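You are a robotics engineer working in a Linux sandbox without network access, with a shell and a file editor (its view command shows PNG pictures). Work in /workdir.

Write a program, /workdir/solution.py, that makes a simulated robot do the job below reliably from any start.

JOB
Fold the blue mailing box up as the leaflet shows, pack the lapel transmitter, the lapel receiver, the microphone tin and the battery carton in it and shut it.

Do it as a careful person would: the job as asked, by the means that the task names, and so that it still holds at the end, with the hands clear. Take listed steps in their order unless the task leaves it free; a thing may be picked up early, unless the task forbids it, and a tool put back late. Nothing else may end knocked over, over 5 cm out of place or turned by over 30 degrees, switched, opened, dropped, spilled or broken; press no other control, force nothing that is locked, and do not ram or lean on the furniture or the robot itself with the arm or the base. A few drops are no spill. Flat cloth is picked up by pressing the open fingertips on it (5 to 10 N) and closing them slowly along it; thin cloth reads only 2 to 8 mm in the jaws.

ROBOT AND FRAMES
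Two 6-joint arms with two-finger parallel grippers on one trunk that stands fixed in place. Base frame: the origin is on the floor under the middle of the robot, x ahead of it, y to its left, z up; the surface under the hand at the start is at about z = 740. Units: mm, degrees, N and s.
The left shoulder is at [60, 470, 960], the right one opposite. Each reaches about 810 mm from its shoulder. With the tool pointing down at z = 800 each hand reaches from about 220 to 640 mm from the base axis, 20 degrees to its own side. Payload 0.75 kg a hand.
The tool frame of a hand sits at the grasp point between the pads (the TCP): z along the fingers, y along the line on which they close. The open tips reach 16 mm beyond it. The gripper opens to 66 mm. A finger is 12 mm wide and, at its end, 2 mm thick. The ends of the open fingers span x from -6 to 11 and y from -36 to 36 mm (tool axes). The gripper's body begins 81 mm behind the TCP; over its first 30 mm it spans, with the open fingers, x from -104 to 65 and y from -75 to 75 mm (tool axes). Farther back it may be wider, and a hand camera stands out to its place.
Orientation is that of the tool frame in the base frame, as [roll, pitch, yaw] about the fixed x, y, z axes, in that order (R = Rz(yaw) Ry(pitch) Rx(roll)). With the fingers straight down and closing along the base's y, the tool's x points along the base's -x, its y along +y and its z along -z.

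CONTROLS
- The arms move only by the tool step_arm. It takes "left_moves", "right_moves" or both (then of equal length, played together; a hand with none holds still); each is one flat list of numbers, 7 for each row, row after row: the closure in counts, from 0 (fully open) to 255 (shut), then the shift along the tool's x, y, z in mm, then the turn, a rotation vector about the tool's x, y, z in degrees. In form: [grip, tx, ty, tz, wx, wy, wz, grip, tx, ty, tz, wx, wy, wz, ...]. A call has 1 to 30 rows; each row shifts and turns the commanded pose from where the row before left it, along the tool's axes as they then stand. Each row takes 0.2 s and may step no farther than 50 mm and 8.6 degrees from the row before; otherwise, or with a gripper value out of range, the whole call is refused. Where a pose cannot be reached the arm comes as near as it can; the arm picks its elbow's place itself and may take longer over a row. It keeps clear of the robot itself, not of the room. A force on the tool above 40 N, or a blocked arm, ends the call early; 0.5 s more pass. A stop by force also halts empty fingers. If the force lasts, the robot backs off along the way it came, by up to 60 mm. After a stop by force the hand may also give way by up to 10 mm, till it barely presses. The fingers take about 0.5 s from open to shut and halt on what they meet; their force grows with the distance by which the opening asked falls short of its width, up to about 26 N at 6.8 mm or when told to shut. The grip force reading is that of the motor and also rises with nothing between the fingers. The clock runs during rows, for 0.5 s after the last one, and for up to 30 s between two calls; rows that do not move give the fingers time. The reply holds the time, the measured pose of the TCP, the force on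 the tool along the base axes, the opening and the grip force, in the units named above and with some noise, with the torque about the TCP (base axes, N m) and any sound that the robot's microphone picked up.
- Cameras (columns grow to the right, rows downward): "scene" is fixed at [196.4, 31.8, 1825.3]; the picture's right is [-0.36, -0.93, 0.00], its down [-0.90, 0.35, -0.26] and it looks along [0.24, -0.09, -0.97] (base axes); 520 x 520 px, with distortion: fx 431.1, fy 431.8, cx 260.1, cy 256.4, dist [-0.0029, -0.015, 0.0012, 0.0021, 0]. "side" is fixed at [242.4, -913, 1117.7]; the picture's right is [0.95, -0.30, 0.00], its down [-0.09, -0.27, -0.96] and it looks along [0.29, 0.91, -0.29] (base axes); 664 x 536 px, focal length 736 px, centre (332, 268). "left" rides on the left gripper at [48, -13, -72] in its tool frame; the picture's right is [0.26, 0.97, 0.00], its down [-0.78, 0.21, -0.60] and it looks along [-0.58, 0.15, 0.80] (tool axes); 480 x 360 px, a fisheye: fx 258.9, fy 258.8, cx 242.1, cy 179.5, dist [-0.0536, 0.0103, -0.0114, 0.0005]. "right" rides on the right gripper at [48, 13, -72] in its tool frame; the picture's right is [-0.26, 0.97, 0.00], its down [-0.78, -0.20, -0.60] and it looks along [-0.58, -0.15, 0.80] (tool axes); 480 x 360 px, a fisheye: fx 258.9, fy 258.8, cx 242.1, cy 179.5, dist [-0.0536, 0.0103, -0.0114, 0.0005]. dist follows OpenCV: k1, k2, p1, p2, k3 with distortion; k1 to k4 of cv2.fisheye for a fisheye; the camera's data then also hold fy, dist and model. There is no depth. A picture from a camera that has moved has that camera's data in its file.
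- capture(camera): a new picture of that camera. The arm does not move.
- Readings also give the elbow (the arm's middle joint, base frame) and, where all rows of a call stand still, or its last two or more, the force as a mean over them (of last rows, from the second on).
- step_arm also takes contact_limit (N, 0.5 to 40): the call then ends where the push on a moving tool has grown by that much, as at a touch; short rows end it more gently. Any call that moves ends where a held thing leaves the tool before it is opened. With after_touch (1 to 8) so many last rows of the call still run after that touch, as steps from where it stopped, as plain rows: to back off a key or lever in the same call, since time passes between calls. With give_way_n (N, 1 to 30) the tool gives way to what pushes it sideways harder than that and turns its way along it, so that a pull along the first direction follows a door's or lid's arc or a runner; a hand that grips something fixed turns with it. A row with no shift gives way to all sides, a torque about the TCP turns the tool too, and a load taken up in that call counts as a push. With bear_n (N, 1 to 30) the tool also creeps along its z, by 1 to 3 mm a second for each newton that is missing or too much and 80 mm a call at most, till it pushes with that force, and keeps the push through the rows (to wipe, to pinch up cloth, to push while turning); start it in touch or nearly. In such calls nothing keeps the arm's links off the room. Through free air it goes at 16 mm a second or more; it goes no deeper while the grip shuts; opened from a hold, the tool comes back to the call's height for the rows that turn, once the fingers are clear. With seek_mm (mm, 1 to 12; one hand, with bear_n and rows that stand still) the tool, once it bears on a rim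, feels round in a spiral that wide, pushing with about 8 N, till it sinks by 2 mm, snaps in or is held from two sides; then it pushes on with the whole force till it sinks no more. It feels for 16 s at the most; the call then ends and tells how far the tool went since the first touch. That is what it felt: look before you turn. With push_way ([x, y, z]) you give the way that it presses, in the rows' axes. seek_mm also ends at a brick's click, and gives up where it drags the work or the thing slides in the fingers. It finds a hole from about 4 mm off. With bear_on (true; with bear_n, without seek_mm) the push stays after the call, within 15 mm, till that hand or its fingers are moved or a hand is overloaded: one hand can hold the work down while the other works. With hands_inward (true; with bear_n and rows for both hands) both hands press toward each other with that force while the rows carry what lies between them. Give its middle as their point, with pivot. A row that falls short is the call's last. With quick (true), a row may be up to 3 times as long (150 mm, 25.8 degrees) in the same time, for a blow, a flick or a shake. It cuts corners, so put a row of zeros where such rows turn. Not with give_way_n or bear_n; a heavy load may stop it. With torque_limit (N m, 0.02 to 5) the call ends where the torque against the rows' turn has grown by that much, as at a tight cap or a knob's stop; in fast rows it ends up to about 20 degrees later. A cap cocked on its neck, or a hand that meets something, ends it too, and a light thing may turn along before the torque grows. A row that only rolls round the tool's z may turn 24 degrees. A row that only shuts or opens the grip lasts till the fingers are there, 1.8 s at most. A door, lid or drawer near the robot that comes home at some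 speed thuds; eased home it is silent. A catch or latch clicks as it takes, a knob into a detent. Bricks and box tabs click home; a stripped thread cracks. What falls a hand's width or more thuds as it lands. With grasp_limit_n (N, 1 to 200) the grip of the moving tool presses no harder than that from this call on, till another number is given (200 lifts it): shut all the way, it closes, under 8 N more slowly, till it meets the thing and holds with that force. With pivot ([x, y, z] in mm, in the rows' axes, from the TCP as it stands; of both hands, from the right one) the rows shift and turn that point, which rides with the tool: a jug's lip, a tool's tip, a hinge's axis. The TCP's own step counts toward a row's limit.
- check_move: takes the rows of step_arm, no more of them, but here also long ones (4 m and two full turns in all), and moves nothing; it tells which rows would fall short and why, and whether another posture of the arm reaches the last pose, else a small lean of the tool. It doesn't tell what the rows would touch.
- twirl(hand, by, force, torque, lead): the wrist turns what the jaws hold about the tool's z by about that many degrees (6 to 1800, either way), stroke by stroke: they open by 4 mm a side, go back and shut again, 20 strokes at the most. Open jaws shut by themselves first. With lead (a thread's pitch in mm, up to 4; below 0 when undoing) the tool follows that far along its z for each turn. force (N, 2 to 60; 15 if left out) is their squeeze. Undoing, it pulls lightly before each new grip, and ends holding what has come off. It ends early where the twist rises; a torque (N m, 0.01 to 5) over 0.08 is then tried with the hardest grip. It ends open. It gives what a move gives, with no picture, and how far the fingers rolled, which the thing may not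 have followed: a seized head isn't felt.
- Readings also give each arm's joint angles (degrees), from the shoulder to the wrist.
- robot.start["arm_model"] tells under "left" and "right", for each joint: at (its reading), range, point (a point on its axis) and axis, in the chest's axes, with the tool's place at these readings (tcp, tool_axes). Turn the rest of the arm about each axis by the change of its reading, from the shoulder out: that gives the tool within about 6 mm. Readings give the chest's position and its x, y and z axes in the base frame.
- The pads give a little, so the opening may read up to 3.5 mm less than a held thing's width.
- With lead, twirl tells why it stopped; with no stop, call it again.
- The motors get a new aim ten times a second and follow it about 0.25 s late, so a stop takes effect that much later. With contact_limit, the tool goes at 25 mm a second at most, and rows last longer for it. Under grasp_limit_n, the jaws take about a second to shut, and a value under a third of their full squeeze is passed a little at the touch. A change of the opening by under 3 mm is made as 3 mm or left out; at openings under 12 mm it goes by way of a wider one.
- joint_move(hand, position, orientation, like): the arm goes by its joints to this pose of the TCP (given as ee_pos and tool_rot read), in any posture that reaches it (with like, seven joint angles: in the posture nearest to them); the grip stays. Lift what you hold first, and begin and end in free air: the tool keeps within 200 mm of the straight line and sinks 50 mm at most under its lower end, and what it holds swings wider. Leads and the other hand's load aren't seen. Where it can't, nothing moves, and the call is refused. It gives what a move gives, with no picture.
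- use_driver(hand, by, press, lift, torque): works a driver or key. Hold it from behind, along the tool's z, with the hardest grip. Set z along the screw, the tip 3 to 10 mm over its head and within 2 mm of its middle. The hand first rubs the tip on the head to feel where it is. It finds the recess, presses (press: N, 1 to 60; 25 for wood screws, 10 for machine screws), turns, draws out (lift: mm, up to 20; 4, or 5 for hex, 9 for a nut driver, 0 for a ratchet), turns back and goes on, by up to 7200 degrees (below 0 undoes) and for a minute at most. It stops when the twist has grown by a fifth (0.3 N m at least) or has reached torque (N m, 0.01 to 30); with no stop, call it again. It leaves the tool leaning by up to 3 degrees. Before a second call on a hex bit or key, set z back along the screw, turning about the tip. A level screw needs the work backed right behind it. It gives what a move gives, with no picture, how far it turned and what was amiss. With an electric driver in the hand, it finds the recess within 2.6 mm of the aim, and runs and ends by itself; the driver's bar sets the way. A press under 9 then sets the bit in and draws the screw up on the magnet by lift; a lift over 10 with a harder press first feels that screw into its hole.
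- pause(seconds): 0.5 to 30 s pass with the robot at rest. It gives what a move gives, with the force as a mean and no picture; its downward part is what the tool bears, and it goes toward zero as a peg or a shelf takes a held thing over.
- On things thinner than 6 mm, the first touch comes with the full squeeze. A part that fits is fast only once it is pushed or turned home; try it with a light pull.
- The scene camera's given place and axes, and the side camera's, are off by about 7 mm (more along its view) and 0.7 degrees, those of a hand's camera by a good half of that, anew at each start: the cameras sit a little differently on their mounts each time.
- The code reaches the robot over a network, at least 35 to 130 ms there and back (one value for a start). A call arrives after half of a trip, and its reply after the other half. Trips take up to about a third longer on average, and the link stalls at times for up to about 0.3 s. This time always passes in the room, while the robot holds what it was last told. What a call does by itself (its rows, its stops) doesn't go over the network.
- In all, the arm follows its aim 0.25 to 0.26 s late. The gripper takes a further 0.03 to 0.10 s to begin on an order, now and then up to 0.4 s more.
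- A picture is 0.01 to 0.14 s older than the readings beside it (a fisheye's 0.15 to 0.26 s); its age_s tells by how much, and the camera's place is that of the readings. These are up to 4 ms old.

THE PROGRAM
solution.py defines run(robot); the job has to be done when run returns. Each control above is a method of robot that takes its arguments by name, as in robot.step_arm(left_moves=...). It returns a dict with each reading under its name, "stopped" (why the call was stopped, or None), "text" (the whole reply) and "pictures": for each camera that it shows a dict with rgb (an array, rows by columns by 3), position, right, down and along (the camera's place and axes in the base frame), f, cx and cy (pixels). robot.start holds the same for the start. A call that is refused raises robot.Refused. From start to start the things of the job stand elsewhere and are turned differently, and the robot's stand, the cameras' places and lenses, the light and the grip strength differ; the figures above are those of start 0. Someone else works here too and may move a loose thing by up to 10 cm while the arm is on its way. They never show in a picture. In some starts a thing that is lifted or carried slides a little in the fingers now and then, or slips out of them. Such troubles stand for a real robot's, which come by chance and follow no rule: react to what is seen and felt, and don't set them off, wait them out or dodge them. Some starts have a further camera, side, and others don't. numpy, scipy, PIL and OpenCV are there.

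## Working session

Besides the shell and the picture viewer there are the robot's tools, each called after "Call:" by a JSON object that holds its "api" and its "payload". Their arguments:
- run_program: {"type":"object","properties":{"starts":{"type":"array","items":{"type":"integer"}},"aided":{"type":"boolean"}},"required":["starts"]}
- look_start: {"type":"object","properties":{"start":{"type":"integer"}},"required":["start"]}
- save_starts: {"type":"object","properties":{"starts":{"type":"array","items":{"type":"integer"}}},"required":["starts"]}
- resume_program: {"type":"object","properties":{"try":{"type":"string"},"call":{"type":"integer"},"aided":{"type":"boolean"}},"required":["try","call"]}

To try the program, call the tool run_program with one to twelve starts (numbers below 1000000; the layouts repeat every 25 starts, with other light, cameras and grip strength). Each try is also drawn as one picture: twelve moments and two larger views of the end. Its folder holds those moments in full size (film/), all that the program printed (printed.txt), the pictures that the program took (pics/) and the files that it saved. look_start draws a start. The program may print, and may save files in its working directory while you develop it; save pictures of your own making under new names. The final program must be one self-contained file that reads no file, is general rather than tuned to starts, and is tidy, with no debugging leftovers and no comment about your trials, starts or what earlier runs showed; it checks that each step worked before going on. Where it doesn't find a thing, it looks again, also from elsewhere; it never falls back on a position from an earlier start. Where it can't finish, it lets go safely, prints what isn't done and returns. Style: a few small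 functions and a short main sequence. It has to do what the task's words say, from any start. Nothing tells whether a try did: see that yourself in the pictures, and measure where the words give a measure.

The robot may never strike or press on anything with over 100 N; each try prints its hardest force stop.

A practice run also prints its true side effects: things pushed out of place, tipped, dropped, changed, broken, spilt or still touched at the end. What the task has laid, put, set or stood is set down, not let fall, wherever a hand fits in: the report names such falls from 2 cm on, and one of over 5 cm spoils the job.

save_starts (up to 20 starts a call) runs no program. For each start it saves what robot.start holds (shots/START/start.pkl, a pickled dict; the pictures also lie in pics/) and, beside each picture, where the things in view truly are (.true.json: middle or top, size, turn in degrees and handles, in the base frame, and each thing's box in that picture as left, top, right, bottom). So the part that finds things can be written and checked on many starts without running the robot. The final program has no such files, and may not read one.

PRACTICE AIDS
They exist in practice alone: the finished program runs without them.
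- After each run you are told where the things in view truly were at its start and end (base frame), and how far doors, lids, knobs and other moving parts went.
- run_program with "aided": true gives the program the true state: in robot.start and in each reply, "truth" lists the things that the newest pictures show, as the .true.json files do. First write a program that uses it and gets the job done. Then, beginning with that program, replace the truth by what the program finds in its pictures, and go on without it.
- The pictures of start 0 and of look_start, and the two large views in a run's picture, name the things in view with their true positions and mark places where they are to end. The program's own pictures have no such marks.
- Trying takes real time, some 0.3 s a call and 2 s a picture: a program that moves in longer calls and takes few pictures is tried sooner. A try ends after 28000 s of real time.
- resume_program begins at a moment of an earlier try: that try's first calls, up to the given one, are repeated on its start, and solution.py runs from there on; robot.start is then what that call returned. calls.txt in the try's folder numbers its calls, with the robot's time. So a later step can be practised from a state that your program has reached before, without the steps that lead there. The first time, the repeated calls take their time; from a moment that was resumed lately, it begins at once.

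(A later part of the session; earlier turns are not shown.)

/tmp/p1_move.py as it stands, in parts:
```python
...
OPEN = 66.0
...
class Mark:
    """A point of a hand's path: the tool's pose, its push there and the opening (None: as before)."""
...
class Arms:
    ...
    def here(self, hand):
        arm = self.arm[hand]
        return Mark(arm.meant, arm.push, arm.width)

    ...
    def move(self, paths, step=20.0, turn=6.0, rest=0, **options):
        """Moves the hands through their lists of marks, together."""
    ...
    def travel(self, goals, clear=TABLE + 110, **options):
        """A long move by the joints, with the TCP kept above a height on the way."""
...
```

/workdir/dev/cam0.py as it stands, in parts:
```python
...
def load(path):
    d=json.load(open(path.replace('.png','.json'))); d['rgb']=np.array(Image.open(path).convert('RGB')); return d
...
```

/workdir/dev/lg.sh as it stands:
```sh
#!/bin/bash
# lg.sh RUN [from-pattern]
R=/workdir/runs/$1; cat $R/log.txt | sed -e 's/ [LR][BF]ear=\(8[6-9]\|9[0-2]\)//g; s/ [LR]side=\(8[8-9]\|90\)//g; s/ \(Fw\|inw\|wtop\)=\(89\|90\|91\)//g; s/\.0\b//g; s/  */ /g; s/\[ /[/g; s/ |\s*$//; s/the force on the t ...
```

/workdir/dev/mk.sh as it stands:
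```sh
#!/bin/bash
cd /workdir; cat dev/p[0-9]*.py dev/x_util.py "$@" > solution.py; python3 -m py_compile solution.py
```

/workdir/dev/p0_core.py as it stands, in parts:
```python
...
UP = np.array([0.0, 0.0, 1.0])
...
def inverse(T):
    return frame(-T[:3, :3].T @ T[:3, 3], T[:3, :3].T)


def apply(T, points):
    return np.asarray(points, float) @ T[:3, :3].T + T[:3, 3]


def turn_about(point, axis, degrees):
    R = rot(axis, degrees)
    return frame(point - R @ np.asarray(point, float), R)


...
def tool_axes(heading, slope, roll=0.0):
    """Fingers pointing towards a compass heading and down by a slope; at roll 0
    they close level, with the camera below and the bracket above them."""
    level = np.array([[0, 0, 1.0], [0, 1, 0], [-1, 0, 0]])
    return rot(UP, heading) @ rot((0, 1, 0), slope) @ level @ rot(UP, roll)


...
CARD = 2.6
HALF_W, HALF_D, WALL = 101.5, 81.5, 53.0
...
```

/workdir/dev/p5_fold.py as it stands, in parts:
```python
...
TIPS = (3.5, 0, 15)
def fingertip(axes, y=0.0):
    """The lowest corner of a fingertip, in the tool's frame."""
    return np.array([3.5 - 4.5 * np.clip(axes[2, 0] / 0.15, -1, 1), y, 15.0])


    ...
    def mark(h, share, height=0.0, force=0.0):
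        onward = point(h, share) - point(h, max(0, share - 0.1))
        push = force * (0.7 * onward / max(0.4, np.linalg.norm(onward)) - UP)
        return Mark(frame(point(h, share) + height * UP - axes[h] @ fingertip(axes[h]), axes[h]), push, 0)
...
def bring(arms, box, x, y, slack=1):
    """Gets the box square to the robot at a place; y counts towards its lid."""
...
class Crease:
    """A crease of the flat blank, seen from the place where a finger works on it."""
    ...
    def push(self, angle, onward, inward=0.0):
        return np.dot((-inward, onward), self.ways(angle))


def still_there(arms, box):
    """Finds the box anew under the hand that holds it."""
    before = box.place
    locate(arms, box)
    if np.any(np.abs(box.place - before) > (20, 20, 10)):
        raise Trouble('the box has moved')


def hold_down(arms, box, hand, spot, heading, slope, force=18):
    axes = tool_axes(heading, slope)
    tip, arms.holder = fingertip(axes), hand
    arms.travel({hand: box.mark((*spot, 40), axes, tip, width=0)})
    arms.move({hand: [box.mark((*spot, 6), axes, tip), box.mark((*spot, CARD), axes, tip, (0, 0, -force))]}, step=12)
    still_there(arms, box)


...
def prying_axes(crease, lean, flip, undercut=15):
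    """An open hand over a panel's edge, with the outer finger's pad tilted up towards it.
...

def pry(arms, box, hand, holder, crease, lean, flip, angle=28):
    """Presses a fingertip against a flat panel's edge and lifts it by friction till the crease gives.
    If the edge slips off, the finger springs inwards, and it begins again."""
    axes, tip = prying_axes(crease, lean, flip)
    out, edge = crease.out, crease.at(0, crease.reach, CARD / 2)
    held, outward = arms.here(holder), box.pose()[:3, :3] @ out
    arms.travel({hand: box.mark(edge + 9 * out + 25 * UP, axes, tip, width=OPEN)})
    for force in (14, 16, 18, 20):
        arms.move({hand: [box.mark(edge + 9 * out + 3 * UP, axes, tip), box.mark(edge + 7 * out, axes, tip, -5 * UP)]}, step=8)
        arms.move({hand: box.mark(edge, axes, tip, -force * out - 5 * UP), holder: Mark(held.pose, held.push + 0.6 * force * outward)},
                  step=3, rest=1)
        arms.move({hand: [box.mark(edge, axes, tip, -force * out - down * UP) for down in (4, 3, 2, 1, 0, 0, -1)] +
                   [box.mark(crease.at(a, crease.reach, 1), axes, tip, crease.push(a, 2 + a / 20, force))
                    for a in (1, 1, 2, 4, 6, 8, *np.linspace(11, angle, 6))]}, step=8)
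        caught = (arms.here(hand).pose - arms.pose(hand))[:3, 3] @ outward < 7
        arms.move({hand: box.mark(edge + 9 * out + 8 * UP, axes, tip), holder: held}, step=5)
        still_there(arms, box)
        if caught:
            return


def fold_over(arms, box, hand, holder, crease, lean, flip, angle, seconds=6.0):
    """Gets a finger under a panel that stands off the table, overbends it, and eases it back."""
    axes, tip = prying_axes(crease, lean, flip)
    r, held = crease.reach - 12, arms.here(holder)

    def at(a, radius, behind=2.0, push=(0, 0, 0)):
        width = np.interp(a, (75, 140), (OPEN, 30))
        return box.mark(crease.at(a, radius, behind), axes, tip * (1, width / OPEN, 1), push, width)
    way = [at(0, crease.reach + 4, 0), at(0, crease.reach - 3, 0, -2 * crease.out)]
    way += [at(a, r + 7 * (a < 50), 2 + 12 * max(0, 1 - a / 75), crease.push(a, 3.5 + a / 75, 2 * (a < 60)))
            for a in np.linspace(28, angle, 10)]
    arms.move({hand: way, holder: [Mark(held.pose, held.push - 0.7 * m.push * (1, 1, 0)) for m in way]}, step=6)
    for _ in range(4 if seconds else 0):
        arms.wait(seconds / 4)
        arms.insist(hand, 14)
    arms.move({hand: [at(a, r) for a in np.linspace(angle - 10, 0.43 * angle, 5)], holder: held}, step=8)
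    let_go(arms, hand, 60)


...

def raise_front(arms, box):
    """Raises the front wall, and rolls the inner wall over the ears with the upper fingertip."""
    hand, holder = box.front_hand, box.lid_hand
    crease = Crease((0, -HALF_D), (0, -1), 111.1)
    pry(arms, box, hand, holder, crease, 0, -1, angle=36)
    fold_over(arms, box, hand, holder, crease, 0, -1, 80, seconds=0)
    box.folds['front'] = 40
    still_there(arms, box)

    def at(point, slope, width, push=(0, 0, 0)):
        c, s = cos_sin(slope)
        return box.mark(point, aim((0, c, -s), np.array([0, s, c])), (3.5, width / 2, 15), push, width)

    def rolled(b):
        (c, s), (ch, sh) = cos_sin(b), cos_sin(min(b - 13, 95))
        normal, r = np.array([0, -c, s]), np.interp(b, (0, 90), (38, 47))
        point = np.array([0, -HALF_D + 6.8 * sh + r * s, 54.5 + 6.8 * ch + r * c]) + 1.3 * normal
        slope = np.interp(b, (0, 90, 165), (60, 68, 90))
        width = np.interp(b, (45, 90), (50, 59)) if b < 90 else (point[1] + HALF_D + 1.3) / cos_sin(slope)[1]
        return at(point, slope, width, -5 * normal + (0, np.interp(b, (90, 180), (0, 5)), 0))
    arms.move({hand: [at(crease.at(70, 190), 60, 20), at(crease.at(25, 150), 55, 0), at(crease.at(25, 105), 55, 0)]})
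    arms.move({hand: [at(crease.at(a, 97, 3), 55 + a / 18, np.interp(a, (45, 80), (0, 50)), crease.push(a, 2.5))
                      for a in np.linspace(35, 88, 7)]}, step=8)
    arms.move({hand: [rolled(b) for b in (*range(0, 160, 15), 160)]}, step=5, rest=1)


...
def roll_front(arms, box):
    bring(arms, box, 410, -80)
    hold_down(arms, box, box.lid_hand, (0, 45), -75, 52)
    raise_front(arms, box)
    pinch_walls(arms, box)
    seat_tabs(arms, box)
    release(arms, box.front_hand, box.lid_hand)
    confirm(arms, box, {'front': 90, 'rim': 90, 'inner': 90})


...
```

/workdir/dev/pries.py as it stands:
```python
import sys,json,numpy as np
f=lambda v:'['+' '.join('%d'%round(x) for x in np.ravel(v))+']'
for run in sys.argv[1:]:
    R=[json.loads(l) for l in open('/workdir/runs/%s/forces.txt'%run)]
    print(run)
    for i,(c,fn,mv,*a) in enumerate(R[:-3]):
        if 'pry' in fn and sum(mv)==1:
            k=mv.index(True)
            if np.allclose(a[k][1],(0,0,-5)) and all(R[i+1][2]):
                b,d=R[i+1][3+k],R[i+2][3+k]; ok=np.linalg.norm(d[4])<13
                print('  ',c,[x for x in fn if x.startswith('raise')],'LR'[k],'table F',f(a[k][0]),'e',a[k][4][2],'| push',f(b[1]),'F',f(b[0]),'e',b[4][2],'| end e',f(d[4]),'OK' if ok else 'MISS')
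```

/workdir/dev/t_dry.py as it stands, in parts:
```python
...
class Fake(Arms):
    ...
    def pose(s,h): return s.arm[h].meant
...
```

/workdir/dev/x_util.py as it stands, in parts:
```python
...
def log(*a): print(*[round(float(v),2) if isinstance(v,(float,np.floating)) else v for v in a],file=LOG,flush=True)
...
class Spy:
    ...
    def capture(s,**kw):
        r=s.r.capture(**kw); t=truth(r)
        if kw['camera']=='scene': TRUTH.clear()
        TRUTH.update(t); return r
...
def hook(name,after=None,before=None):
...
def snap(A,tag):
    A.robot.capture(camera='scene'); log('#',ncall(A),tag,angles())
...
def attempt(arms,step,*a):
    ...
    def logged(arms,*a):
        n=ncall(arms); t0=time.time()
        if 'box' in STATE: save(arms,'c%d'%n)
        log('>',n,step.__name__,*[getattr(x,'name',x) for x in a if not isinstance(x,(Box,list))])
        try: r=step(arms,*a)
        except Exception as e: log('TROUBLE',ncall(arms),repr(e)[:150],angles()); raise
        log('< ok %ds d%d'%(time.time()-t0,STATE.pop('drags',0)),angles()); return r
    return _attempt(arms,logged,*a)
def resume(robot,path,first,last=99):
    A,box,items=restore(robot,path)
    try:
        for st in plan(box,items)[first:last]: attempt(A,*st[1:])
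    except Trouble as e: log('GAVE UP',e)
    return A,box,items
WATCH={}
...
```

```bash
cd /workdir; ls runs | tail -12; python3 dev/pries.py 080_start0 080_start3 080_start6; dev/lg.sh 080_start6
```

```text
073_start13
074_start13
075_start13
076_start13
077_start13
078_start13
079_start13
080_start0
080_start3
080_start6
081_start6
082_start6
080_start0
   139 ['raise_side'] R table F [12 6 9] e 2.8 | push [-14 -1 -5] F [15 2 7] e 3.2 | end e [1 -5 -4] OK
   169 ['raise_side'] R table F [-5 -3 13] e 2.1 | push [14 0 -5] F [-14 -8 11] e 2.3 | end e [24 -12 2] MISS
   174 ['raise_side'] R table F [-8 -8 16] e 1.9 | push [16 0 -5] F [-17 -9 7] e 2.4 | end e [31 -18 1] MISS
   179 ['raise_side'] R table F [-7 -11 17] e 1.9 | push [18 0 -5] F [-20 -10 4] e 2.1 | end e [-2 -1 -6] OK
   257 ['raise_front'] R table F [-3 -4 17] e 1.9 | push [0 14 -5] F [-9 -15 8] e 2.1 | end e [-10 17 -1] MISS
   262 ['raise_front'] R table F [-8 -6 14] e 1.8 | push [0 16 -5] F [-11 -17 6] e 2.2 | end e [-11 20 -2] MISS
   267 ['raise_front'] R table F [-10 -8 16] e 2.0 | push [0 18 -5] F [-10 -18 6] e 2.0 | end e [-14 20 -4] MISS
   272 ['raise_front'] R table F [-10 -7 17] e 2.1 | push [0 20 -5] F [-11 -18 2] e 2.6 | end e [-14 23 -4] MISS
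   324 ['raise_front'] R table F [-3 -3 14] e 1.9 | push [0 14 -5] F [-10 -15 10] e 2.1 | end e [-1 8 -1] OK
   329 ['raise_front'] R table F [-8 -7 14] e 2.3 | push [0 16 -5] F [-7 -8 3] e 3.1 | end e [-8 16 -6] MISS
   334 ['raise_front'] R table F [1 -2 15] e 2.2 | push [-1 18 -5] F [-7 -7 4] e 5.7 | end e [-10 17 -7] MISS
   339 ['raise_front'] R table F [-2 -3 14] e 2.1 | push [-1 20 -5] F [-5 -6 0] e 5.5 | end e [-12 20 -8] MISS
   426 ['raise_wing'] L table F [7 -2 8] e -0.7 | push [-14 0 -5] F [26 -8 0] e -0.4 | end e [0 7 -6] OK
   456 ['raise_wing'] L table F [-2 1 12] e -0.5 | push [14 0 -5] F [-14 8 9] e -0.5 | end e [24 13 3] MISS
   461 ['raise_wing'] L table F [-5 6 11] e -0.4 | push [16 0 -5] F [-16 10 6] e 0.1 | end e [27 15 2] MISS
   466 ['raise_wing'] L table F [-6 7 11] e -0.3 | push [18 0 -5] F [-18 10 4] e -0.3 | end e [31 18 0] MISS
   471 ['raise_wing'] L table F [-4 6 14] e -0.4 | push [20 0 -5] F [-19 11 4] e 0.6 | end e [0 3 -4] OK
   501 ['raise_flap'] L table F [-4 3 12] e -0.5 | push [0 -14 -5] F [-7 17 7] e -0.0 | end e [-1 4 -4] OK
080_start3
   134 ['raise_side'] R table F [8 2 11] e 3.1 | push [-14 0 -5] F [16 2 7] e 3.2 | end e [2 -6 -8] OK
   164 ['raise_side'] R table F [-3 -2 14] e 1.3 | push [14 0 -5] F [-18 -9 16] e 1.6 | end e [27 -14 0] MISS
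   169 ['raise_side'] R table F [-4 -4 16] e 1.1 | push [16 0 -5] F [-17 -11 11] e 1.7 | end e [-1 2 -4] OK
   247 ['raise_front'] R table F [-3 -4 21] e 2.5 | push [0 14 -5] F [-11 -19 16] e 2.6 | end e [1 2 -1] OK
   330 ['raise_wing'] L table F [6 -1 11] e -0.2 | push [-14 0 -5] F [19 -4 1] e -0.1 | end e [3 6 -7] OK
   360 ['raise_wing'] L table F [-4 2 12] e -1.4 | push [14 0 -5] F [-15 7 8] e -1.2 | end e [25 12 0] MISS
   365 ['raise_wing'] L table F [-7 6 13] e -1.1 | push [16 0 -5] F [-16 9 6] e -1.1 | end e [0 3 -7] OK
   395 ['raise_flap'] L table F [-1 2 13] e -1.7 | push [0 -14 -5] F [-6 15 5] e -1.3 | end e [-1 1 -4] OK
080_start6
   121 ['raise_side'] R table F [4 -1 11] e 2.2 | push [-14 0 -5] F [24 5 6] e 2.6 | end e [1 -4 -4] OK
   151 ['raise_side'] R table F [-6 -5 18] e 4.5 | push [14 0 -5] F [-15 -6 10] e 4.5 | end e [25 -11 2] MISS
   156 ['raise_side'] R table F [-5 -5 17] e 4.7 | push [16 0 -5] F [-16 -9 9] e 4.5 | end e [27 -14 2] MISS
   161 ['raise_side'] R table F [-5 -9 19] e 4.4 | push [18 0 -5] F [-16 -6 7] e 4.5 | end e [30 -17 1] MISS
   166 ['raise_side'] R table F [-9 -14 22] e 4.2 | push [20 0 -5] F [-18 -8 4] e 4.6 | end e [35 -20 0] MISS
   195 ['raise_side'] R table F [-5 -5 18] e 4.4 | push [14 0 -5] F [-13 -7 8] e 4.5 | end e [-1 3 -1] OK
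   273 ['raise_front'] R table F [-1 -2 15] e 2.7 | push [0 14 -5] F [-12 -17 11] e 2.7 | end e [-4 13 2] MISS
   278 ['raise_front'] R table F [-9 -5 16] e 2.5 | push [0 16 -5] F [-7 -16 10] e 2.8 | end e [-11 19 -4] MISS
   283 ['raise_front'] R table F [-8 -6 16] e 2.7 | push [0 18 -5] F [-5 -5 2] e 6.5 | end e [-15 22 -5] MISS
   288 ['raise_front'] R table F [-2 -2 11] e 2.6 | push [0 20 -5] F [-1 -4 -1] e 6.9 | end e [-17 23 -6] MISS
   371 ['raise_wing'] L table F [0 2 10] e 0.2 | push [-14 0 -5] F [19 -4 2] e 0.6 | end e [3 8 -8] OK
   401 ['raise_wing'] L table F [-2 0 8] e -2.2 | push [14 0 -5] F [-15 10 9] e -1.7 | end e [25 13 1] MISS
   406 ['raise_wing'] L table F [-2 3 9] e -2.1 | push [16 0 -5] F [-18 9 6] e -1.7 | end e [-2 3 -7] OK
   435 ['raise_wing'] L table F [-3 1 6] e -2.2 | push [14 0 -5] F [-17 10 7] e -2.0 | end e [5 4 -3] OK
   465 ['raise_flap'] L table F [-2 3 11] e -1.4 | push [0 -14 -5] F [-9 18 5] e -1.4 | end e [-8 -21 7] MISS
   470 ['raise_flap'] L table F [-3 3 11] e -1.4 | push [0 -16 -5] F [-10 18 3] e -0.3 | end e [-1 -2 0] OK
0 find_blank ok d0 [403, -41] 12 
6 survey
 calib [0.1 -0.1 -0.8 -0.1 0.7 -4.2 -1.4 0.2 -6.1 -3.6 -0.9 14. 0.2 -0.1 0.1] [0.3 0.1 0.5 -2.1 -2.8 -1.4 -7.9 3.4 3.4 -1.3 -5.2 7.1 -0.5 0.1 0.1] [-0.6 -3.1 12. 0.7 -0. 
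 ok d0 [403, -41] 12 
34 clr transmitter ok d0 [403, -41] 12 
47 clr receiver ok d0 [403, -41] 12 
59 clr tin
 spot scene tin 0.09 NOT FOUND 
 ok d0 [403, -41] 12 
63 clr carton ok d0 [403, -41] 12 
75 survey_work_place
 calib [0.2 0.1 -0.9 -0. 0.7 -4.2 -0.6 0.3 -5.4 -2. -1.2 13.3 0.1 -0.2 -0. ] [0.4 0.3 0.4 -2.1 -2.9 -1.3 -7.6 1.3 4.5 -1.1 -5.1 7.3 -0.4 0.1 -0. ] [-1.2 -2.5 11.6 0.7 0. 
 ok d2 [392, -78] 2 
114 raise_side 1 ok d0 [391, -81] 1 RFear=-38
140 raise_side -1
 covered side- 1
TROUBLE 185 Trouble('the side has not stayed folded') [428, -80] 0 Lside=2 RFear=-38
189 raise_side -1 ok d1 [430, -81] 0 LFear=-42 Lside=95 RFear=-38
214 turn_ears -1 ok d0 [431, -83] 0 LBear=-42 LFear=85 Lside=91 RBear=-41 Rside=91
233 turn_ears 1 ok d2 [420, -23] 1 LFear=85 Lside=91 RBear=83 RFear=85 Rside=91
262 roll_front
!! call 300 {'stopped in row 30 (right hand)': 'the held thing left the tool; the commanded pose is now the measured one'} stopped in row 30 (right hand): the held thing 
!! call 307 {'stopped in row 3 (right hand)': 'the held thing left the tool; the commanded pose is now the measured one'} stopped in row 3 (right hand): the held thing le
!! call 327 {'heard': 'click, click'} None
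 ok d1 [418, -73] 0
336 raise_back ok d1 [410, -104] -1 lid=4
360 raise_wing 1 ok d1 [406, -121] 0
390 raise_wing -1
 covered wing- 1
TROUBLE 425 Trouble('the wing has not stayed folded') [421, -127] 1 Lwing=6
429 raise_wing -1 ok d1 [424, -127] 1 Lwing=88
454 raise_flap ok d1 [424, -132] 1 Lwing=88 flap=57
481 bring 398 -14 ok d3 [403, -10] 0 LBear=85 Lwing=88 lid=4 flap=56 Rwing=88
497 pack transmitter
 placed off [-0. 1.]
 ok d0 [403, -10] 0 LBear=85 Lwing=88 lid=4 flap=56 RBear=82 Rwing=88
510 pack receiver
 placed off [-1. -1.]
 ok d0 [403, -11] 1 LBear=85 Lwing=88 lid=4 flap=56 RBear=82 Rwing=88
523 pack tin
 spot scene tin 0.18 NOT FOUND 
 placed off [-2. 9.]
 ok d0 [403, -11] 1 LBear=85 Lwing=88 lid=4 flap=56 RBear=82 Rwing=88
539 pack carton
 placed off [-9. -2.]
 ok d0 [403, -11] 1 LBear=85 Lwing=88 lid=4 flap=56 RBear=82 Rwing=88
552 shut
573 tuck B/L/F 90 64 103 w 88 88 [405, -12] 0 | [3. 11. 87.] e [2. -1. 6.] | [-2. -69. 59.] e [-2. -3. -4.]
575 tuck B/L/F 90 67 106 w 88 88 [405, -12] 0 | [3. 9. 84.] e [2. -1. 7.] | [-2. -69. 59.] e [-2. -2. -4.]
577 tuck B/L/F 90 70 109 w 88 88 [405, -12] 0 | [2. 8. 81.] e [2. -1. 7.] | [-2. -69. 59.] e [-2. -1. -4.]
 ok d0 [405, -11] 0 flap=85
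```

```bash
cd /workdir; mkdir -p dev/old5; cp dev/p[0-9]*.py dev/old5/; cat dev/x_roll.py; python3 - <<'E'
import re
p='dev/p5_fold.py'; s=open(p).read()
a=s.index('def pry('); b=s.index('def fold_over(')
new='''def lift_edge(arms, box, hand, crease, axes, tip, force, goal):
    """With a fingertip pressed against a panel's edge, lifts the edge by friction up to an angle.
    Tells whether it got there; if the edge slips off, the finger springs inwards."""
    def fingertip_now():
        point = apply(inverse(box.pose()) @ arms.pose(hand), tip * (1, box.mirror, 1))
        return np.array([point @ crease.out, point[2]])

    def at(angle, lift):
        return box.mark(crease.at(angle, crease.reach, 1), axes, tip, crease.push(angle, lift, force))
    hinge, angle = fingertip_now() - (crease.reach, 0), 0
    arms.move({hand: [at(0, lift) for lift in range(-4, 2)]})
    for lift in np.arange(2, 12, 0.8):
        arms.move({hand: at(angle + 3, lift)}, step=2)
        seen = fingertip_now() - hinge
        angle = heading_of(seen)
        if np.linalg.norm(seen) < crease.reach - 8 or angle > goal:
            break
    return angle > goal


def pry(arms, box, hand, holder, crease, lean, flip, forces=(19, 21, 23, 23), goal=22):
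    """Lifts a flat panel by its edge till the crease gives, so that it stays off the table."""
    axes, tip = prying_axes(crease, lean, flip)
    out, edge = crease.out, crease.at(0, crease.reach, CARD / 2)
    held, outward = arms.here(holder), box.pose()[:3, :3] @ out
    arms.travel({hand: box.mark(edge + 9 * out + 25 * UP, axes, tip, width=OPEN)})
    for force in forces:
        arms.move({hand: [box.mark(edge + 9 * out + 3 * UP, axes, tip), box.mark(edge + 7 * out, axes, tip, -5 * UP)]}, step=8)
        arms.move({hand: box.mark(edge, axes, tip, -force * out - 5 * UP), holder: Mark(held.pose, held.push + 0.6 * force * outward)},
                  step=3, rest=1)
        lifted = lift_edge(arms, box, hand, crease, axes, tip, force, goal)
        arms.move({hand: box.mark(edge + 9 * out + 8 * UP, axes, tip), holder: held}, step=5)
        still_there(arms, box)
        if lifted:
            return


'''
s=s[:a]+new+s[b:]
s=s.replace("pry(arms, box, hand, holder, crease, 0, -1, angle=36)","pry(arms, box, hand, holder, crease, 0, -1, (12, 14, 16, 18), 28)")
s=s.replace("way = [at(0, crease.reach + 4, 0), at(0, crease.reach - 3, 0, -2 * crease.out)]","way = [at(0, crease.reach + 4, 1, -3 * UP), at(0, crease.reach - 3, 1, -3 * crease.out - 3 * UP)]")
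open(p,'w').write(s)
E
cat > dev/x_lift.py <<'E'
_h=heading_of; LIFT=[]; DETAIL=[0]
def heading_of(v):
    r=_h(v)
    if len(v)==2 and traceback.extract_stack()[-2].name=='lift_edge':
        x=''
        if DETAIL[0]:
            STATE['A'].robot.capture(camera='scene'); x='('+'/'.join('%.0f'%TRUTH[k]['now'] if k in TRUTH else '?' for k in DETAIL[0])+')'
        LIFT.append('%.0f,%.0f'%(r,np.linalg.norm(v))+x)
    return r
def _le(r,A,box,hand,crease,axes,tip,force,goal):
    if DETAIL[0] or not r: log('  lift',force,'OK' if r else 'MISS',' '.join(LIFT))
    else: STATE['lifts']=STATE.get('lifts','')+' L%d'%len(LIFT)
    LIFT.clear()
hook('lift_edge',_le)
E
sed -i "s/log('< ok %ds d%d'%(time.time()-t0,STATE.pop('drags',0)),angles())/log('< ok %ds d%d%s'%(time.time()-t0,STATE.pop('drags',0),STATE.pop('lifts','')),angles())/" dev/x_util.py
cat > dev/e2.py <<'E'
def run(robot):
    DETAIL[0]=['front wall','wall top','inner wall']
    hook('pry',lambda r,A,*a:snap(A,'pried')); hook('fold_over',lambda r,A,*a,**k:snap(A,'folded'))
    hook('raise_front',lambda r,A,*a:snap(A,'rolled')); hook('pinch_walls',lambda r,A,*a:snap(A,'pinched'))
    VERBOSE[0]=0
    resume(robot,'080_start0/c246',10,11)
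E
dev/mk.sh dev/x_lift.py dev/e2.py; python3 - <<'E'
import json,glob
t=json.load(open(sorted(glob.glob('/workdir/shots/0/*scene*.true.json')+glob.glob('/workdir/shots/0/pics/*scene*.true.json'))[0]))
print([x['name'] for x in (t if isinstance(t,list) else t['things'])])
E
```

```text
def front_at(box, point, slope, width, push=(0, 0, 0)):
    c, s = cos_sin(slope)
    return box.mark(point, aim((0, c, -s), np.array([0, s, c])), (3.5, width / 2, 15), push, width)
def rolled0(box,b):
    (c, s), (ch, sh) = cos_sin(b), cos_sin(min(b - 13, 95))
    normal, r = np.array([0, -c, s]), np.interp(b, (0, 90), (38, 47))
    point = np.array([0, -HALF_D + 6.8 * sh + r * s, 54.5 + 6.8 * ch + r * c]) + 1.3 * normal
    slope = np.interp(b, (0, 90, 165), (60, 68, 90))
    width = np.interp(b, (45, 90), (50, 59)) if b < 90 else (point[1] + HALF_D + 1.3) / cos_sin(slope)[1]
    return front_at(box,point, slope, width, -5 * normal + (0, np.interp(b, (90, 180), (0, 5)), 0))
def state(A,box,tag,hand=None):
    hand=hand or box.front_hand
    A.robot.capture(camera='scene'); t=TRUTH
    B=box.pose(); e=inverse(B)[:3,:3]@(A.pose(hand)-A.arm[hand].meant)[:3,3]; F=inverse(B)[:3,:3]@np.array(A.last[hand+'_contact_force'])
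    g=lambda k:round(t[k]['now']) if k in t else -999
    log(ncall(A),tag,'F/R/I',g('front wall'),g('wall top'),g('inner wall'),'ears',g('left front ear'),g('right front ear'),'sides',g('left side'),g('right side'),'w',A.width(hand),'e',e.round(),'F',F.round(),t['box']['centre'][:2],t['box'].get('tilt',''))
def to_upright(A,box):
    hand, holder = box.front_hand, box.lid_hand
    crease = Crease((0, -HALF_D), (0, -1), 111.1)
    pry(A, box, hand, holder, crease, 0, -1, angle=36)
    fold_over(A, box, hand, holder, crease, 0, -1, 80, seconds=0)
    box.folds['front'] = 40
    still_there(A, box)
    save(A,'ready'); log('ready',ncall(A))
['blue mailing box', 'lapel transmitter', 'blue mailing box inside', 'lapel receiver', 'microphone tin', 'battery carton', 'blue mailing box lid', 'blue mailing box back wall', 'blue mailing box left lid wing', 'blue mailing box left back ear', 'blue mailing box lid flap', 'blue mailing box left side', 'blue mailing box left front ear', 'blue mailing box right lid wing', 'blue mailing box right back ear', 'blue mailing box front wall']
```

Call:
{"api": "resume_program", "payload": {"try": "080_start0", "call": 246, "aided": true}}

```text
start 0: the program ran to its end; ended at 829 s after 145 calls; force stops 0; side effects: none; picture: runs/083_start0/film.png
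truly, at the start (base frame, mm): blue mailing box middle [452.0, -38.0, 741.0], turned 27.0 degrees; lapel transmitter middle [674.0, -376.0, 750.0], turned 16.0 degrees; blue mailing box inside top [451.0, -36.0, 743.0], turned 27.0 degrees; lapel receiver middle [312.0, -278.0, 750.0], turned 162.0 degrees; microphone tin middle [365.0, 353.0, 749.0], turned 36.0 degrees; battery carton middle [714.0, 270.0, 748.0], turned -85.0 degrees; blue mailing box lid middle [355.0, 150.0, 741.0], turned to -0.0 degrees (shut 90.0, open 0.0); blue mailing box back wall middle [402.0, 58.0, 741.0], turned to -0.0 degrees (shut 90.0, open 0.0); blue mailing box left lid wing middle [249.0, 99.0, 741.0], turned to 0.0 degrees (shut 90.0, open 0.0); blue mailing box left back ear middle [288.0, -1.0, 741.0], turned to 0.0 degrees (shut 90.0, open 0.0); blue mailing box lid flap middle [310.0, 237.0, 741.0], turned to 0.0 degrees (shut 90.0, open 0.0); blue mailing box left side middle [338.0, -97.0, 741.0], turned to 0.0 degrees (shut 90.0, open 0.0); blue mailing box left front ear middle [387.0, -192.0, 741.0], turned to -0.0 degrees (shut 90.0, open 0.0); blue mailing box right lid wing middle [458.0, 207.0, 741.0], turned to 0.0 degrees (shut 90.0, open 0.0); blue mailing box right back ear middle [516.0, 116.0, 741.0], turned to 0.0 degrees (shut 90.0, open 0.0); blue mailing box front wall middle [501.0, -134.0, 741.0], turned to -0.0 degrees (shut 90.0, open 0.0)
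truly, at the end (base frame, mm): blue mailing box middle [418.0, -76.0, 741.0], turned 0.0 degrees; lapel transmitter middle [519.0, -443.0, 750.0], turned 86.0 degrees; blue mailing box inside top [418.0, -75.0, 743.0], turned 0.0 degrees; lapel receiver middle [384.0, -443.0, 750.0], turned 95.0 degrees; microphone tin middle [383.0, 434.0, 749.0], turned 51.0 degrees; battery carton middle [533.0, 436.0, 748.0], turned -94.0 degrees; blue mailing box lid flap middle [418.0, 233.0, 742.0], turned to 0.2 degrees (shut 90.0, open 0.0); blue mailing box left front ear middle [346.0, -155.0, 768.0], turned to 89.6 degrees (shut 90.0, open 0.0); blue mailing box left lid wing middle [300.0, 138.0, 742.0], turned to 0.2 degrees (shut 90.0, open 0.0); blue mailing box wall top middle [418.0, -155.0, 795.0], turned to 90.4 degrees (shut 90.0, open 0.0); blue mailing box front wall middle [418.0, -158.0, 768.0], turned to 89.5 degrees (shut 90.0, open 0.0); blue mailing box inner wall middle [418.0, -151.0, 768.0], turned to 88.9 degrees (shut 90.0, open 0.0); blue mailing box lid middle [418.0, 135.0, 742.0], turned to -0.0 degrees (shut 90.0, open 0.0); blue mailing box left side middle [316.0, -76.0, 768.0], turned to 90.0 degrees (shut 90.0, open 0.0); blue mailing box right front ear middle [490.0, -155.0, 768.0], turned to 89.6 degrees (shut 90.0, open 0.0)
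truly, parts that move: blue mailing box lid turns from 90 (shut) to 0 (open) degrees: -0 at the start, -0.3 to 0.1 on the way, -0 at the end; blue mailing box back wall turns from 90 (shut) to 0 (open) degrees: -0 at the start, -0.2 to 0.3 on the way, 0 at the end; blue mailing box left lid wing turns from 90 (shut) to 0 (open) degrees: 0 at the start, 0 to 0.3 on the way, 0.2 at the end; blue mailing box left back ear turns from 90 (shut) to 0 (open) degrees: 0 at the start, -74.3 to 154.7 on the way, 88 at the end; blue mailing box lid flap turns from 90 (shut) to 0 (open) degrees: 0 at the start, 0 to 0.3 on the way, 0.2 at the end; blue mailing box left side turns from 90 (shut) to 0 (open) degrees: 0 at the start, 0 to 159.7 on the way, 90 at the end; blue mailing box left front ear turns from 90 (shut) to 0 (open) degrees: -0 at the start, -74.4 to 153.1 on the way, 89.6 at the end; blue mailing box right lid wing turns from 90 (shut) to 0 (open) degrees: 0 at the start, 0 to 0.3 on the way, 0.3 at the end
```

```bash
cd /workdir; cat runs/083_start0/log.txt | cut -c1-400
```

```text
> 246 roll_front
  lift 12 OK 3,111(3/1/1) 8,110(4/4/3) 12,110(7/6/6) 17,110(8/10/9) 22,109(12/12/11) 30,106(1/-1/-1)
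# 274 pried [417.0, -77.0] 0.0 LBear=88 LFear=87 Lside=90 RBear=84 RFear=84 Rside=91
# 279 folded [417.0, -77.0] 0.0 LBear=88 LFear=87 Lside=90 RBear=84 RFear=84 Rside=91
# 284 rolled [417.0, -77.0] 0.0 LBear=88 LFear=87 Lside=90 RBear=84 RFear=84 Rside=91
# 308 pinched [418.0, -77.0] 0.0 LBear=88 LFear=87 Lside=90 RBear=84 RFear=84 Rside=91
  covered front 1.0
TROUBLE 315 Trouble('the front has not stayed folded') [418.0, -77.0] 0.0 LFear=85 Lside=92 RFear=84
> 319 roll_front
  lift 12 OK 4,110(3/2/1) 8,110(5/4/4) 13,110(7/6/6) 18,109(10/9/8) 23,108(12/12/11) 29,108(17/13/12)
# 342 pried [418.0, -76.0] 0.0 Fw=3 LBear=88 LFear=85 Lside=91 RBear=84 RFear=84 Rside=90
# 347 folded [418.0, -76.0] 0.0 Fw=35 LBear=88 LFear=87 Lside=90 RBear=83 RFear=84 Rside=88
!! call 351 {'stopped in row 30 (right hand)': 'the held thing left the tool; the commanded pose is now the measured one'} stopped in row 30 (right hand): the held thing left the tool; the commanded pose
# 353 rolled [418.0, -76.0] 0.0 Fw=89 inw=66 LBear=88 LFear=90 Lside=90 RBear=83 RFear=90 Rside=90 wtop=95
!! call 361 {'stopped in row 3 (right hand)': 'the held thing left the tool; the commanded pose is now the measured one'} stopped in row 3 (right hand): the held thing left the tool; the commanded pose 
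!! call 362 {'stopped in row 3 (right hand)': 'the held thing left the tool; the commanded pose is now the measured one'} stopped in row 3 (right hand): the held thing left the tool; the commanded pose 
!! call 372 {'heard': 'click, click'} None
# 380 pinched [417.0, -77.0] 0.0 Fw=90 inw=98 LBear=88 LFear=90 Lside=90 RBear=83 RFear=90 Rside=90 wtop=81
< ok 57s d1 [418.0, -76.0] 0.0 Fw=90 inw=89 LFear=90 Lside=90 RFear=90 wtop=90
```

```bash
cd /workdir; cat > dev/e2.py <<'E'
def run(robot):
    DETAIL[0]=['left side']
    hook('pry',lambda r,A,*a:snap(A,'pried'))
    VERBOSE[0]=0
    resume(robot,'080_start6/c140',7,8)
E
dev/mk.sh dev/x_lift.py dev/e2.py
```

```text
(no output)
```

Call:
{"api": "resume_program", "payload": {"try": "080_start6", "call": 140, "aided": true}}

```text
start 6: the program ran to its end; ended at 362 s after 47 calls; force stops 0; side effects: none; picture: runs/084_start6/film.png
truly, at the start (base frame, mm): blue mailing box middle [403.0, -41.0, 741.0], turned 12.0 degrees; lapel transmitter middle [248.0, -291.0, 750.0], turned -82.0 degrees; blue mailing box inside top [403.0, -40.0, 743.0], turned 12.0 degrees; lapel receiver middle [442.0, -377.0, 750.0], turned -112.0 degrees; microphone tin middle [329.0, 447.0, 749.0], turned 140.0 degrees; battery carton middle [499.0, 367.0, 748.0], turned 66.0 degrees; blue mailing box lid middle [360.0, 165.0, 741.0], turned to 0.0 degrees (shut 90.0, open 0.0); blue mailing box lid flap middle [340.0, 262.0, 741.0], turned to 0.0 degrees (shut 90.0, open 0.0); blue mailing box right lid wing middle [474.0, 193.0, 741.0], turned to 0.0 degrees (shut 90.0, open 0.0); blue mailing box back wall middle [381.0, 65.0, 741.0], turned to -0.0 degrees (shut 90.0, open 0.0); blue mailing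 box left lid wing middle [245.0, 145.0, 741.0], turned to 0.0 degrees (shut 90.0, open 0.0); blue mailing box left side middle [278.0, -68.0, 741.0], turned to 0.0 degrees (shut 90.0, open 0.0); blue mailing box left front ear middle [300.0, -173.0, 741.0], turned to -0.0 degrees (shut 90.0, open 0.0); blue mailing box right back ear middle [507.0, 90.0, 741.0], turned to 0.0 degrees (shut 90.0, open 0.0); blue mailing box left back ear middle [256.0, 38.0, 741.0], turned to 0.0 degrees (shut 90.0, open 0.0); blue mailing box front wall middle [425.0, -147.0, 741.0], turned to -0.0 degrees (shut 90.0, open 0.0)
truly, at the end (base frame, mm): blue mailing box middle [429.0, -79.0, 741.0], turned 0.0 degrees; lapel transmitter middle [397.0, -439.0, 750.0], turned -85.0 degrees; blue mailing box inside top [429.0, -78.0, 743.0], turned 0.0 degrees; lapel receiver middle [490.0, -439.0, 750.0], turned -85.0 degrees; microphone tin middle [329.0, 447.0, 749.0], turned 140.0 degrees; battery carton middle [433.0, 442.0, 748.0], turned 85.0 degrees; blue mailing box left front ear middle [311.0, -180.0, 770.0], turned to -41.8 degrees (shut 90.0, open 0.0); blue mailing box inner wall middle [430.0, -247.0, 742.0], turned to 0.1 degrees (shut 90.0, open 0.0); blue mailing box lid flap middle [427.0, 230.0, 742.0], turned to 0.2 degrees (shut 90.0, open 0.0); blue mailing box wall top middle [430.0, -217.0, 742.0], turned to 0.2 degrees (shut 90.0, open 0.0); blue mailing box front wall middle [430.0, -188.0, 742.0], turned to 0.0 degrees (shut 90.0, open 0.0); blue mailing box left lid wing middle [310.0, 135.0, 742.0], turned to 0.3 degrees (shut 90.0, open 0.0); blue mailing box left side middle [330.0, -80.0, 768.0], turned to 95.1 degrees (shut 90.0, open 0.0); blue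 mailing box lid middle [428.0, 132.0, 742.0], turned to -0.1 degrees (shut 90.0, open 0.0); blue mailing box right front ear middle [547.0, -180.0, 769.0], turned to -38.0 degrees (shut 90.0, open 0.0)
truly, parts that move: blue mailing box lid turns from 90 (shut) to 0 (open) degrees: 0 at the start, -0.2 to 0.1 on the way, -0.1 at the end; blue mailing box lid flap turns from 90 (shut) to 0 (open) degrees: 0 at the start, 0 to 0.2 on the way, 0.2 at the end; blue mailing box right lid wing turns from 90 (shut) to 0 (open) degrees: 0 at the start, 0 to 0.2 on the way, 0.2 at the end; blue mailing box back wall turns from 90 (shut) to 0 (open) degrees: -0 at the start, -0.1 to 0.2 on the way, 0.1 at the end; blue mailing box left lid wing turns from 90 (shut) to 0 (open) degrees: 0 at the start, 0 to 0.3 on the way, 0.3 at the end; blue mailing box left side turns from 90 (shut) to 0 (open) degrees: 0 at the start, 0 to 159.8 on the way, 95.1 at the end; blue mailing box left front ear turns from 90 (shut) to 0 (open) degrees: -0 at the start, -74.6 to 0.3 on the way, -41.8 at the end; blue mailing box right back ear turns from 90 (shut) to 0 (open) degrees: 0 at the start, -41.2 to 0 on the way, -41.2 at the end
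```

```bash
cd /workdir; cat runs/084_start6/log.txt | cut -c1-400
```

```text
> 140 raise_side -1
  lift 19 OK 3,53(3) 6,53(6) 10,52(10) 13,52(13) 14,52(15) 18,52(18) 22,52(22) 25,52(25)
# 172 pried [427.0, -79.0] 1.0 Lside=7 RBear=-41 RFear=-38 Rside=94
< ok 34s d1 [429.0, -79.0] 0.0 LFear=-42 Lside=95 RFear=-38
```

```bash
cd /workdir; python3 - <<'E'
p='dev/p5_fold.py'; s=open(p).read()
a=s.index('def raise_front('); b=s.index('    def at(point, slope, width, push=(0, 0, 0)):')
new='''FRONT = Crease((0, -HALF_D), (0, -1), 111.1)


def crease_front(arms, box):
    """Tips the blank by a side, so that a finger can get under the front wall and fold it up."""
    hand, holder = box.front_hand, box.lid_hand

    def on_side(angle, width, push=0.0, off=0.0):
        T, axes = turn_about((0, 332, 0), (-1, 0, 0), angle), tool_axes(-90, 66)
        return box.mark(apply(T, (-HALF_W, -35, 24) - off * axes[:, 2]), T[:3, :3] @ axes, TIPS, -push * UP, width)

    def under(angle, radius, force=0.0):
        return box.mark(FRONT.at(angle, radius, 1.3) - (80, 0, 0), tool_axes(90, 44), TIPS, FRONT.push(angle, force), 0)
    arms.holder = holder
    arms.travel({holder: on_side(0, 44, off=55), hand: under(15, 150)})
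    still_there(arms, box)
    arms.move({holder: [on_side(0, 44), on_side(0, 0)], hand: under(2, 135)}, step=12, rest=4)
    arms.move({holder: on_side(4.5, 0)}, step=8, rest=2)
    arms.move({hand: [under(2, 97), under(10, 95)]}, step=10)
    arms.move({holder: on_side(0, 0, 10)}, step=8, rest=1)
    arms.move({hand: [under(a, 95, 3.5) for a in np.linspace(20, 76, 8)]}, step=8, rest=2)
    arms.move({hand: [under(a, r) for a, r in ((60, 95), (45, 95), (28, 100), (25, 150))], holder: on_side(0, 0)}, step=12)
    arms.move({holder: [on_side(0, 40)] * 2 + [on_side(0, 40, off=70)]}, step=12)
    box.folds['front'] = 40


def raise_front(arms, box):
    """Raises the front wall, and rolls the inner wall over the ears with the upper fingertip."""
    hand, crease = box.front_hand, FRONT

'''
s=s[:a]+new+s[b:]
s=s.replace('''    bring(arms, box, 410, -80)
    hold_down(arms, box, box.lid_hand, (0, 45), -75, 52)
''','''    bring(arms, box, 410, -80)
    crease_front(arms, box)
    hold_down(arms, box, box.lid_hand, (0, 45), -75, 52)
''')
open(p,'w').write(s)
E
sed -n 1,200p dev/t_dry.py | head -70
cat > dev/e2.py <<'E'
def run(robot):
    WATCH['crease_front']=['scene','side']
    hook('raise_front',lambda r,A,*a:snap(A,'rolled')); hook('pinch_walls',lambda r,A,*a:snap(A,'pinched'))
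    VERBOSE[0]=0
    resume(robot,'080_start0/c246',10,11)
E
dev/mk.sh dev/x_lift.py dev/e2.py
```

```text
# dry run: reach and clearances of all paths for the saved layouts
import sys,glob,os,pickle,json
os.chdir('/tmp'); exec(''.join(open(f).read() for f in sorted(glob.glob('/workdir/dev/p[0-9]*.py'))))
from scipy.spatial import cKDTree
REC=[];STEPS=[]
def things(s):
    t={}
    for f in glob.glob('/workdir/shots/%d/pics/*.true.json'%s): t.update({x['name']:x for x in json.load(open(f))['things']})
    return t
class Fake(Arms):
    def __init__(s,n):
        st=pickle.load(open('/workdir/shots/%d/start.pkl'%n,'rb')); s.last=st; s.arm={h:Arm(h,st) for h in HANDS}; s.clicks=0
        for h in HANDS:
            def spy(T,push,a=s.arm[h],f=s.arm[h].order_for):
                o=f(T,push); REC.append((a.hand,T,a.posture,a.width,o)); return o
            s.arm[h].order_for=spy
    def send(s,orders,**o):
        s.last=dict(s.last,stopped=None)
        for h in orders: s.arm[h].told=orders[h][-1][0]
        per={h:[r for r in REC if r[0]==h] for h in HANDS}; REC.clear()
        for i in range(max(len(p) for p in per.values())):
            STEPS.append({h:(per[h][min(i,len(per[h])-1)][1:] if per[h] else (s.arm[h].meant,s.arm[h].posture,s.arm[h].width,s.arm[h].told)) for h in HANDS})
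    def find_aim(s,h): s.arm[h].lost=False
    def wait(s,t): pass
    def width(s,h): return s.arm[h].width or 31
    def pose(s,h): return s.arm[h].meant
def locate(a,box,states=({},)): box.folds={**states[0],**box.folds}; return True
def look(*a): return True
def still_covered(*a): return 0
def calibrate(*a): pass
def spot_item(pic,it,goal=None,*a):
    if goal is not None: it.place=np.array(goal,float)
    return True
def report(tag,always=os.environ.get('V')):
    if not STEPS: return
    hh=1e9; bad=False; out=''
    for S in STEPS[::2]:
        if np.linalg.norm(S['left'][0][:3,3]-S['right'][0][:3,3])>420: continue
        P={h:apply(S[h][0],hand_points(S[h][2]))[::2] for h in HANDS}; Bl={h:arm_balls(h,S[h][1]) for h in HANDS}
        L,R=cKDTree(P['left']),cKDTree(P['right']); hh=min(hh,L.query(P['right'])[0].min(),L.query(Bl['right'])[0].min()-35,R.query(Bl['left'])[0].min()-35)
    for h in HANDS:
        Q=np.array([S[h][1] for S in STEPS]); sp=min(joints_for(h,S[h][3])[1] for S in STEPS)
        p=np.concatenate([apply(S[h][0],BODY) for S in STEPS]); mid=np.abs(p[:,1])<300
        plate=np.hypot(np.maximum(p[:,0]-178,0),np.maximum(p[:,2]-833,0)).min(); leaf=((610-p[mid,0])*0.8+(p[mid,2]-740)*0.6).min() if mid.any() else 999
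        jump=np.abs(np.diff(Q,axis=0)).max() if len(Q)>1 else 0
        b=sp<12 or Q[:,1].max()>66 or np.abs(Q[:,3]).max()>160 or Q[:,4].max()>112 or Q[:,4].min()<-100 or np.abs(Q[:,5]).max()>165 or jump>25 or plate<12 or leaf<-25 or p[:,2].min()<760 or Q[:,2].max()>168
        if b or always: out+='\n   %-5s spare %3d q2max %3d q3max %3d q4 %4d..%4d q5 %4d..%4d q6 %4d..%4d jump %3d | body z %3d plate %3d leaflet %3d'%(h,sp,Q[:,1].max(),Q[:,2].max(),Q[:,3].min(),Q[:,3].max(),Q[:,4].min(),Q[:,4].max(),Q[:,5].min(),Q[:,5].max(),jump,p[:,2].min()-740,plate,leaf)
    if out or hh<12 or os.environ.get('V'): print(tag,'hands %d'%min(hh,999),out)
    STEPS.clear()
first,last=map(int,sys.argv[1].split(':'))
for s in map(int,sys.argv[2:]):
    t=things(s); b=t['blue mailing box']; A=Fake(s); A.surveys=[]; park(A); report('%d park'%s)
    m=1 if abs(b['yaw'])<90 else -1; box=Box((*b['centre'][:2],wrap(2*b['yaw'])/2),m); items=microphone_set()
    for it in items:
        x=t[it.name] if it.name in t else dict(centre=[400,450*(1 if it.width<40 or it.round else -1)],yaw=90); it.place=np.r_[x['centre'][:2],x['yaw']+90]
        if it.round: it.place[2]=bearing('left',it.place)
    for st in plan(box,items)[first:last]:
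        try: st[1](A,*st[2:])
        except Trouble as e: print(s,'TROUBLE',e)
        report('%d %s %s'%(s,st[1].__name__,[getattr(x,'name',x) for x in st[2:] if not isinstance(x,(Box,list))]))
```

```bash
cd /workdir; V=1 python3 dev/t_dry.py 10:11 0 13 | grep -A2 roll_front
```

```text
0 roll_front [] hands 23 
   left  spare  45 q2max  56 q3max 138 q4    0..  46 q5   20..  70 q6  -64..   3 jump   5 | body z  30 plate  63 leaflet 163
   right spare 111 q2max  44 q3max 138 q4    0..  88 q5   16..  70 q6 -161.. 131 jump   9 | body z  14 plate  84 leaflet 118
--
13 roll_front [] hands 26 
   left  spare 124 q2max  41 q3max 138 q4    0..  88 q5   26..  70 q6 -161.. 131 jump   9 | body z  14 plate  84 leaflet 112
   right spare  45 q2max  56 q3max 138 q4    0..  46 q5   20..  70 q6  -64..   3 jump   5 | body z  30 plate  63 leaflet 163
```

Call:
{"api": "resume_program", "payload": {"try": "080_start0", "call": 246, "aided": true}}

```text
start 0: the program ran to its end; ended at 708 s after 72 calls; force stops 0; side effects: none; picture: runs/085_start0/film.png
truly, at the start (base frame, mm): blue mailing box middle [452.0, -38.0, 741.0], turned 27.0 degrees; lapel transmitter middle [674.0, -376.0, 750.0], turned 16.0 degrees; blue mailing box inside top [451.0, -36.0, 743.0], turned 27.0 degrees; lapel receiver middle [312.0, -278.0, 750.0], turned 162.0 degrees; microphone tin middle [365.0, 353.0, 749.0], turned 36.0 degrees; battery carton middle [714.0, 270.0, 748.0], turned -85.0 degrees; blue mailing box lid middle [355.0, 150.0, 741.0], turned to -0.0 degrees (shut 90.0, open 0.0); blue mailing box back wall middle [402.0, 58.0, 741.0], turned to -0.0 degrees (shut 90.0, open 0.0); blue mailing box left lid wing middle [249.0, 99.0, 741.0],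 turned to 0.0 degrees (shut 90.0, open 0.0); blue mailing box left back ear middle [288.0, -1.0, 741.0], turned to 0.0 degrees (shut 90.0, open 0.0); blue mailing box lid flap middle [310.0, 237.0, 741.0], turned to 0.0 degrees (shut 90.0, open 0.0); blue mailing box left side middle [338.0, -97.0, 741.0], turned to 0.0 degrees (shut 90.0, open 0.0); blue mailing box left front ear middle [387.0, -192.0, 741.0], turned to -0.0 degrees (shut 90.0, open 0.0); blue mailing box right lid wing middle [458.0, 207.0, 741.0], turned to 0.0 degrees (shut 90.0, open 0.0); blue mailing box right back ear middle [516.0, 116.0, 741.0], turned to 0.0 degrees (shut 90.0, open 0.0); blue mailing box front wall middle [501.0, -134.0, 741.0], turned to -0.0 degrees (shut 90.0, open 0.0)
truly, at the end (base frame, mm): blue mailing box middle [420.0, -81.0, 741.0], turned 0.0 degrees; lapel transmitter middle [519.0, -443.0, 750.0], turned 86.0 degrees; blue mailing box inside top [420.0, -79.0, 743.0], turned 0.0 degrees; lapel receiver middle [384.0, -443.0, 750.0], turned 95.0 degrees; microphone tin middle [383.0, 434.0, 749.0], turned 51.0 degrees; battery carton middle [533.0, 436.0, 748.0], turned -94.0 degrees; blue mailing box lid flap middle [420.0, 229.0, 742.0], turned to 0.3 degrees (shut 90.0, open 0.0); blue mailing box left front ear middle [348.0, -159.0, 768.0], turned to 89.6 degrees (shut 90.0, open 0.0); blue mailing box wall top middle [420.0, -160.0, 794.0], turned to 91.2 degrees (shut 90.0, open 0.0); blue mailing box left lid wing middle [302.0, 134.0, 742.0], turned to 0.3 degrees (shut 90.0, open 0.0); blue mailing box front wall middle [420.0, -163.0, 768.0], turned to 89.5 degrees (shut 90.0, open 0.0); blue mailing box inner wall middle [420.0, -156.0, 768.0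], turned to 88.1 degrees (shut 90.0, open 0.0); blue mailing box lid middle [420.0, 130.0, 742.0], turned to -0.1 degrees (shut 90.0, open 0.0); blue mailing box left side middle [318.0, -81.0, 768.0], turned to 90.0 degrees (shut 90.0, open 0.0); blue mailing box right front ear middle [492.0, -160.0, 768.0], turned to 89.6 degrees (shut 90.0, open 0.0)
truly, parts that move: blue mailing box lid turns from 90 (shut) to 0 (open) degrees: -0 at the start, -0.1 to 0.1 on the way, -0.1 at the end; blue mailing box back wall turns from 90 (shut) to 0 (open) degrees: -0 at the start, -0.2 to 0.9 on the way, 0 at the end; blue mailing box left lid wing turns from 90 (shut) to 0 (open) degrees: 0 at the start, 0 to 0.3 on the way, 0.3 at the end; blue mailing box left back ear turns from 90 (shut) to 0 (open) degrees: 0 at the start, 0 to 88.2 on the way, 88.1 at the end; blue mailing box lid flap turns from 90 (shut) to 0 (open) degrees: 0 at the start, 0 to 0.3 on the way, 0.3 at the end; blue mailing box left side turns from 90 (shut) to 0 (open) degrees: 0 at the start, 0 to 91.6 on the way, 90 at the end; blue mailing box left front ear turns from 90 (shut) to 0 (open) degrees: -0 at the start, -0 to 90 on the way, 89.6 at the end; blue mailing box right lid wing turns from 90 (shut) to 0 (open) degrees: 0 at the start, 0 to 0.3 on the way, 0.3 at the end
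```

```bash
cd /workdir; dev/lg.sh 085_start0 | sed 's/ [LR][BF]ear=[0-9]*//g'
```

```text
246 roll_front
# 257 crease_front w [2, 0] [417, -78] 0 Rside=91
# 260 crease_front w [2] [416, -74] -1 tilt 5 Rside=91
# 263 crease_front w [0] [418, -72] 0 tilt 5 Fw=5 inw=2 Rside=91 wtop=2
# 266 crease_front w [2] [417, -71] 0 Fw=12 inw=7 Lside=92 Rside=91 wtop=7
# 269 crease_front w [0] [417, -73] 0 Fw=71 inw=7 Lside=91 wtop=8
# 272 crease_front w [0, 2] [418, -78] 0 tilt 1 Fw=34
# 275 crease_front w [40] [418, -78] 0 Fw=33
!! call 281 {'stopped in row 30 (right hand)': 'the held thing left the tool; the commanded pose is now the measured one'} stopped in row 30 (right hand): the held thing 
# 283 rolled [418, -78] 0 inw=65 wtop=95
# 307 pinched [419, -80] 0 inw=99 wtop=80
!! call 309 {'heard': 'click, click'} None
 ok d1 [420, -81] 0 inw=88
```

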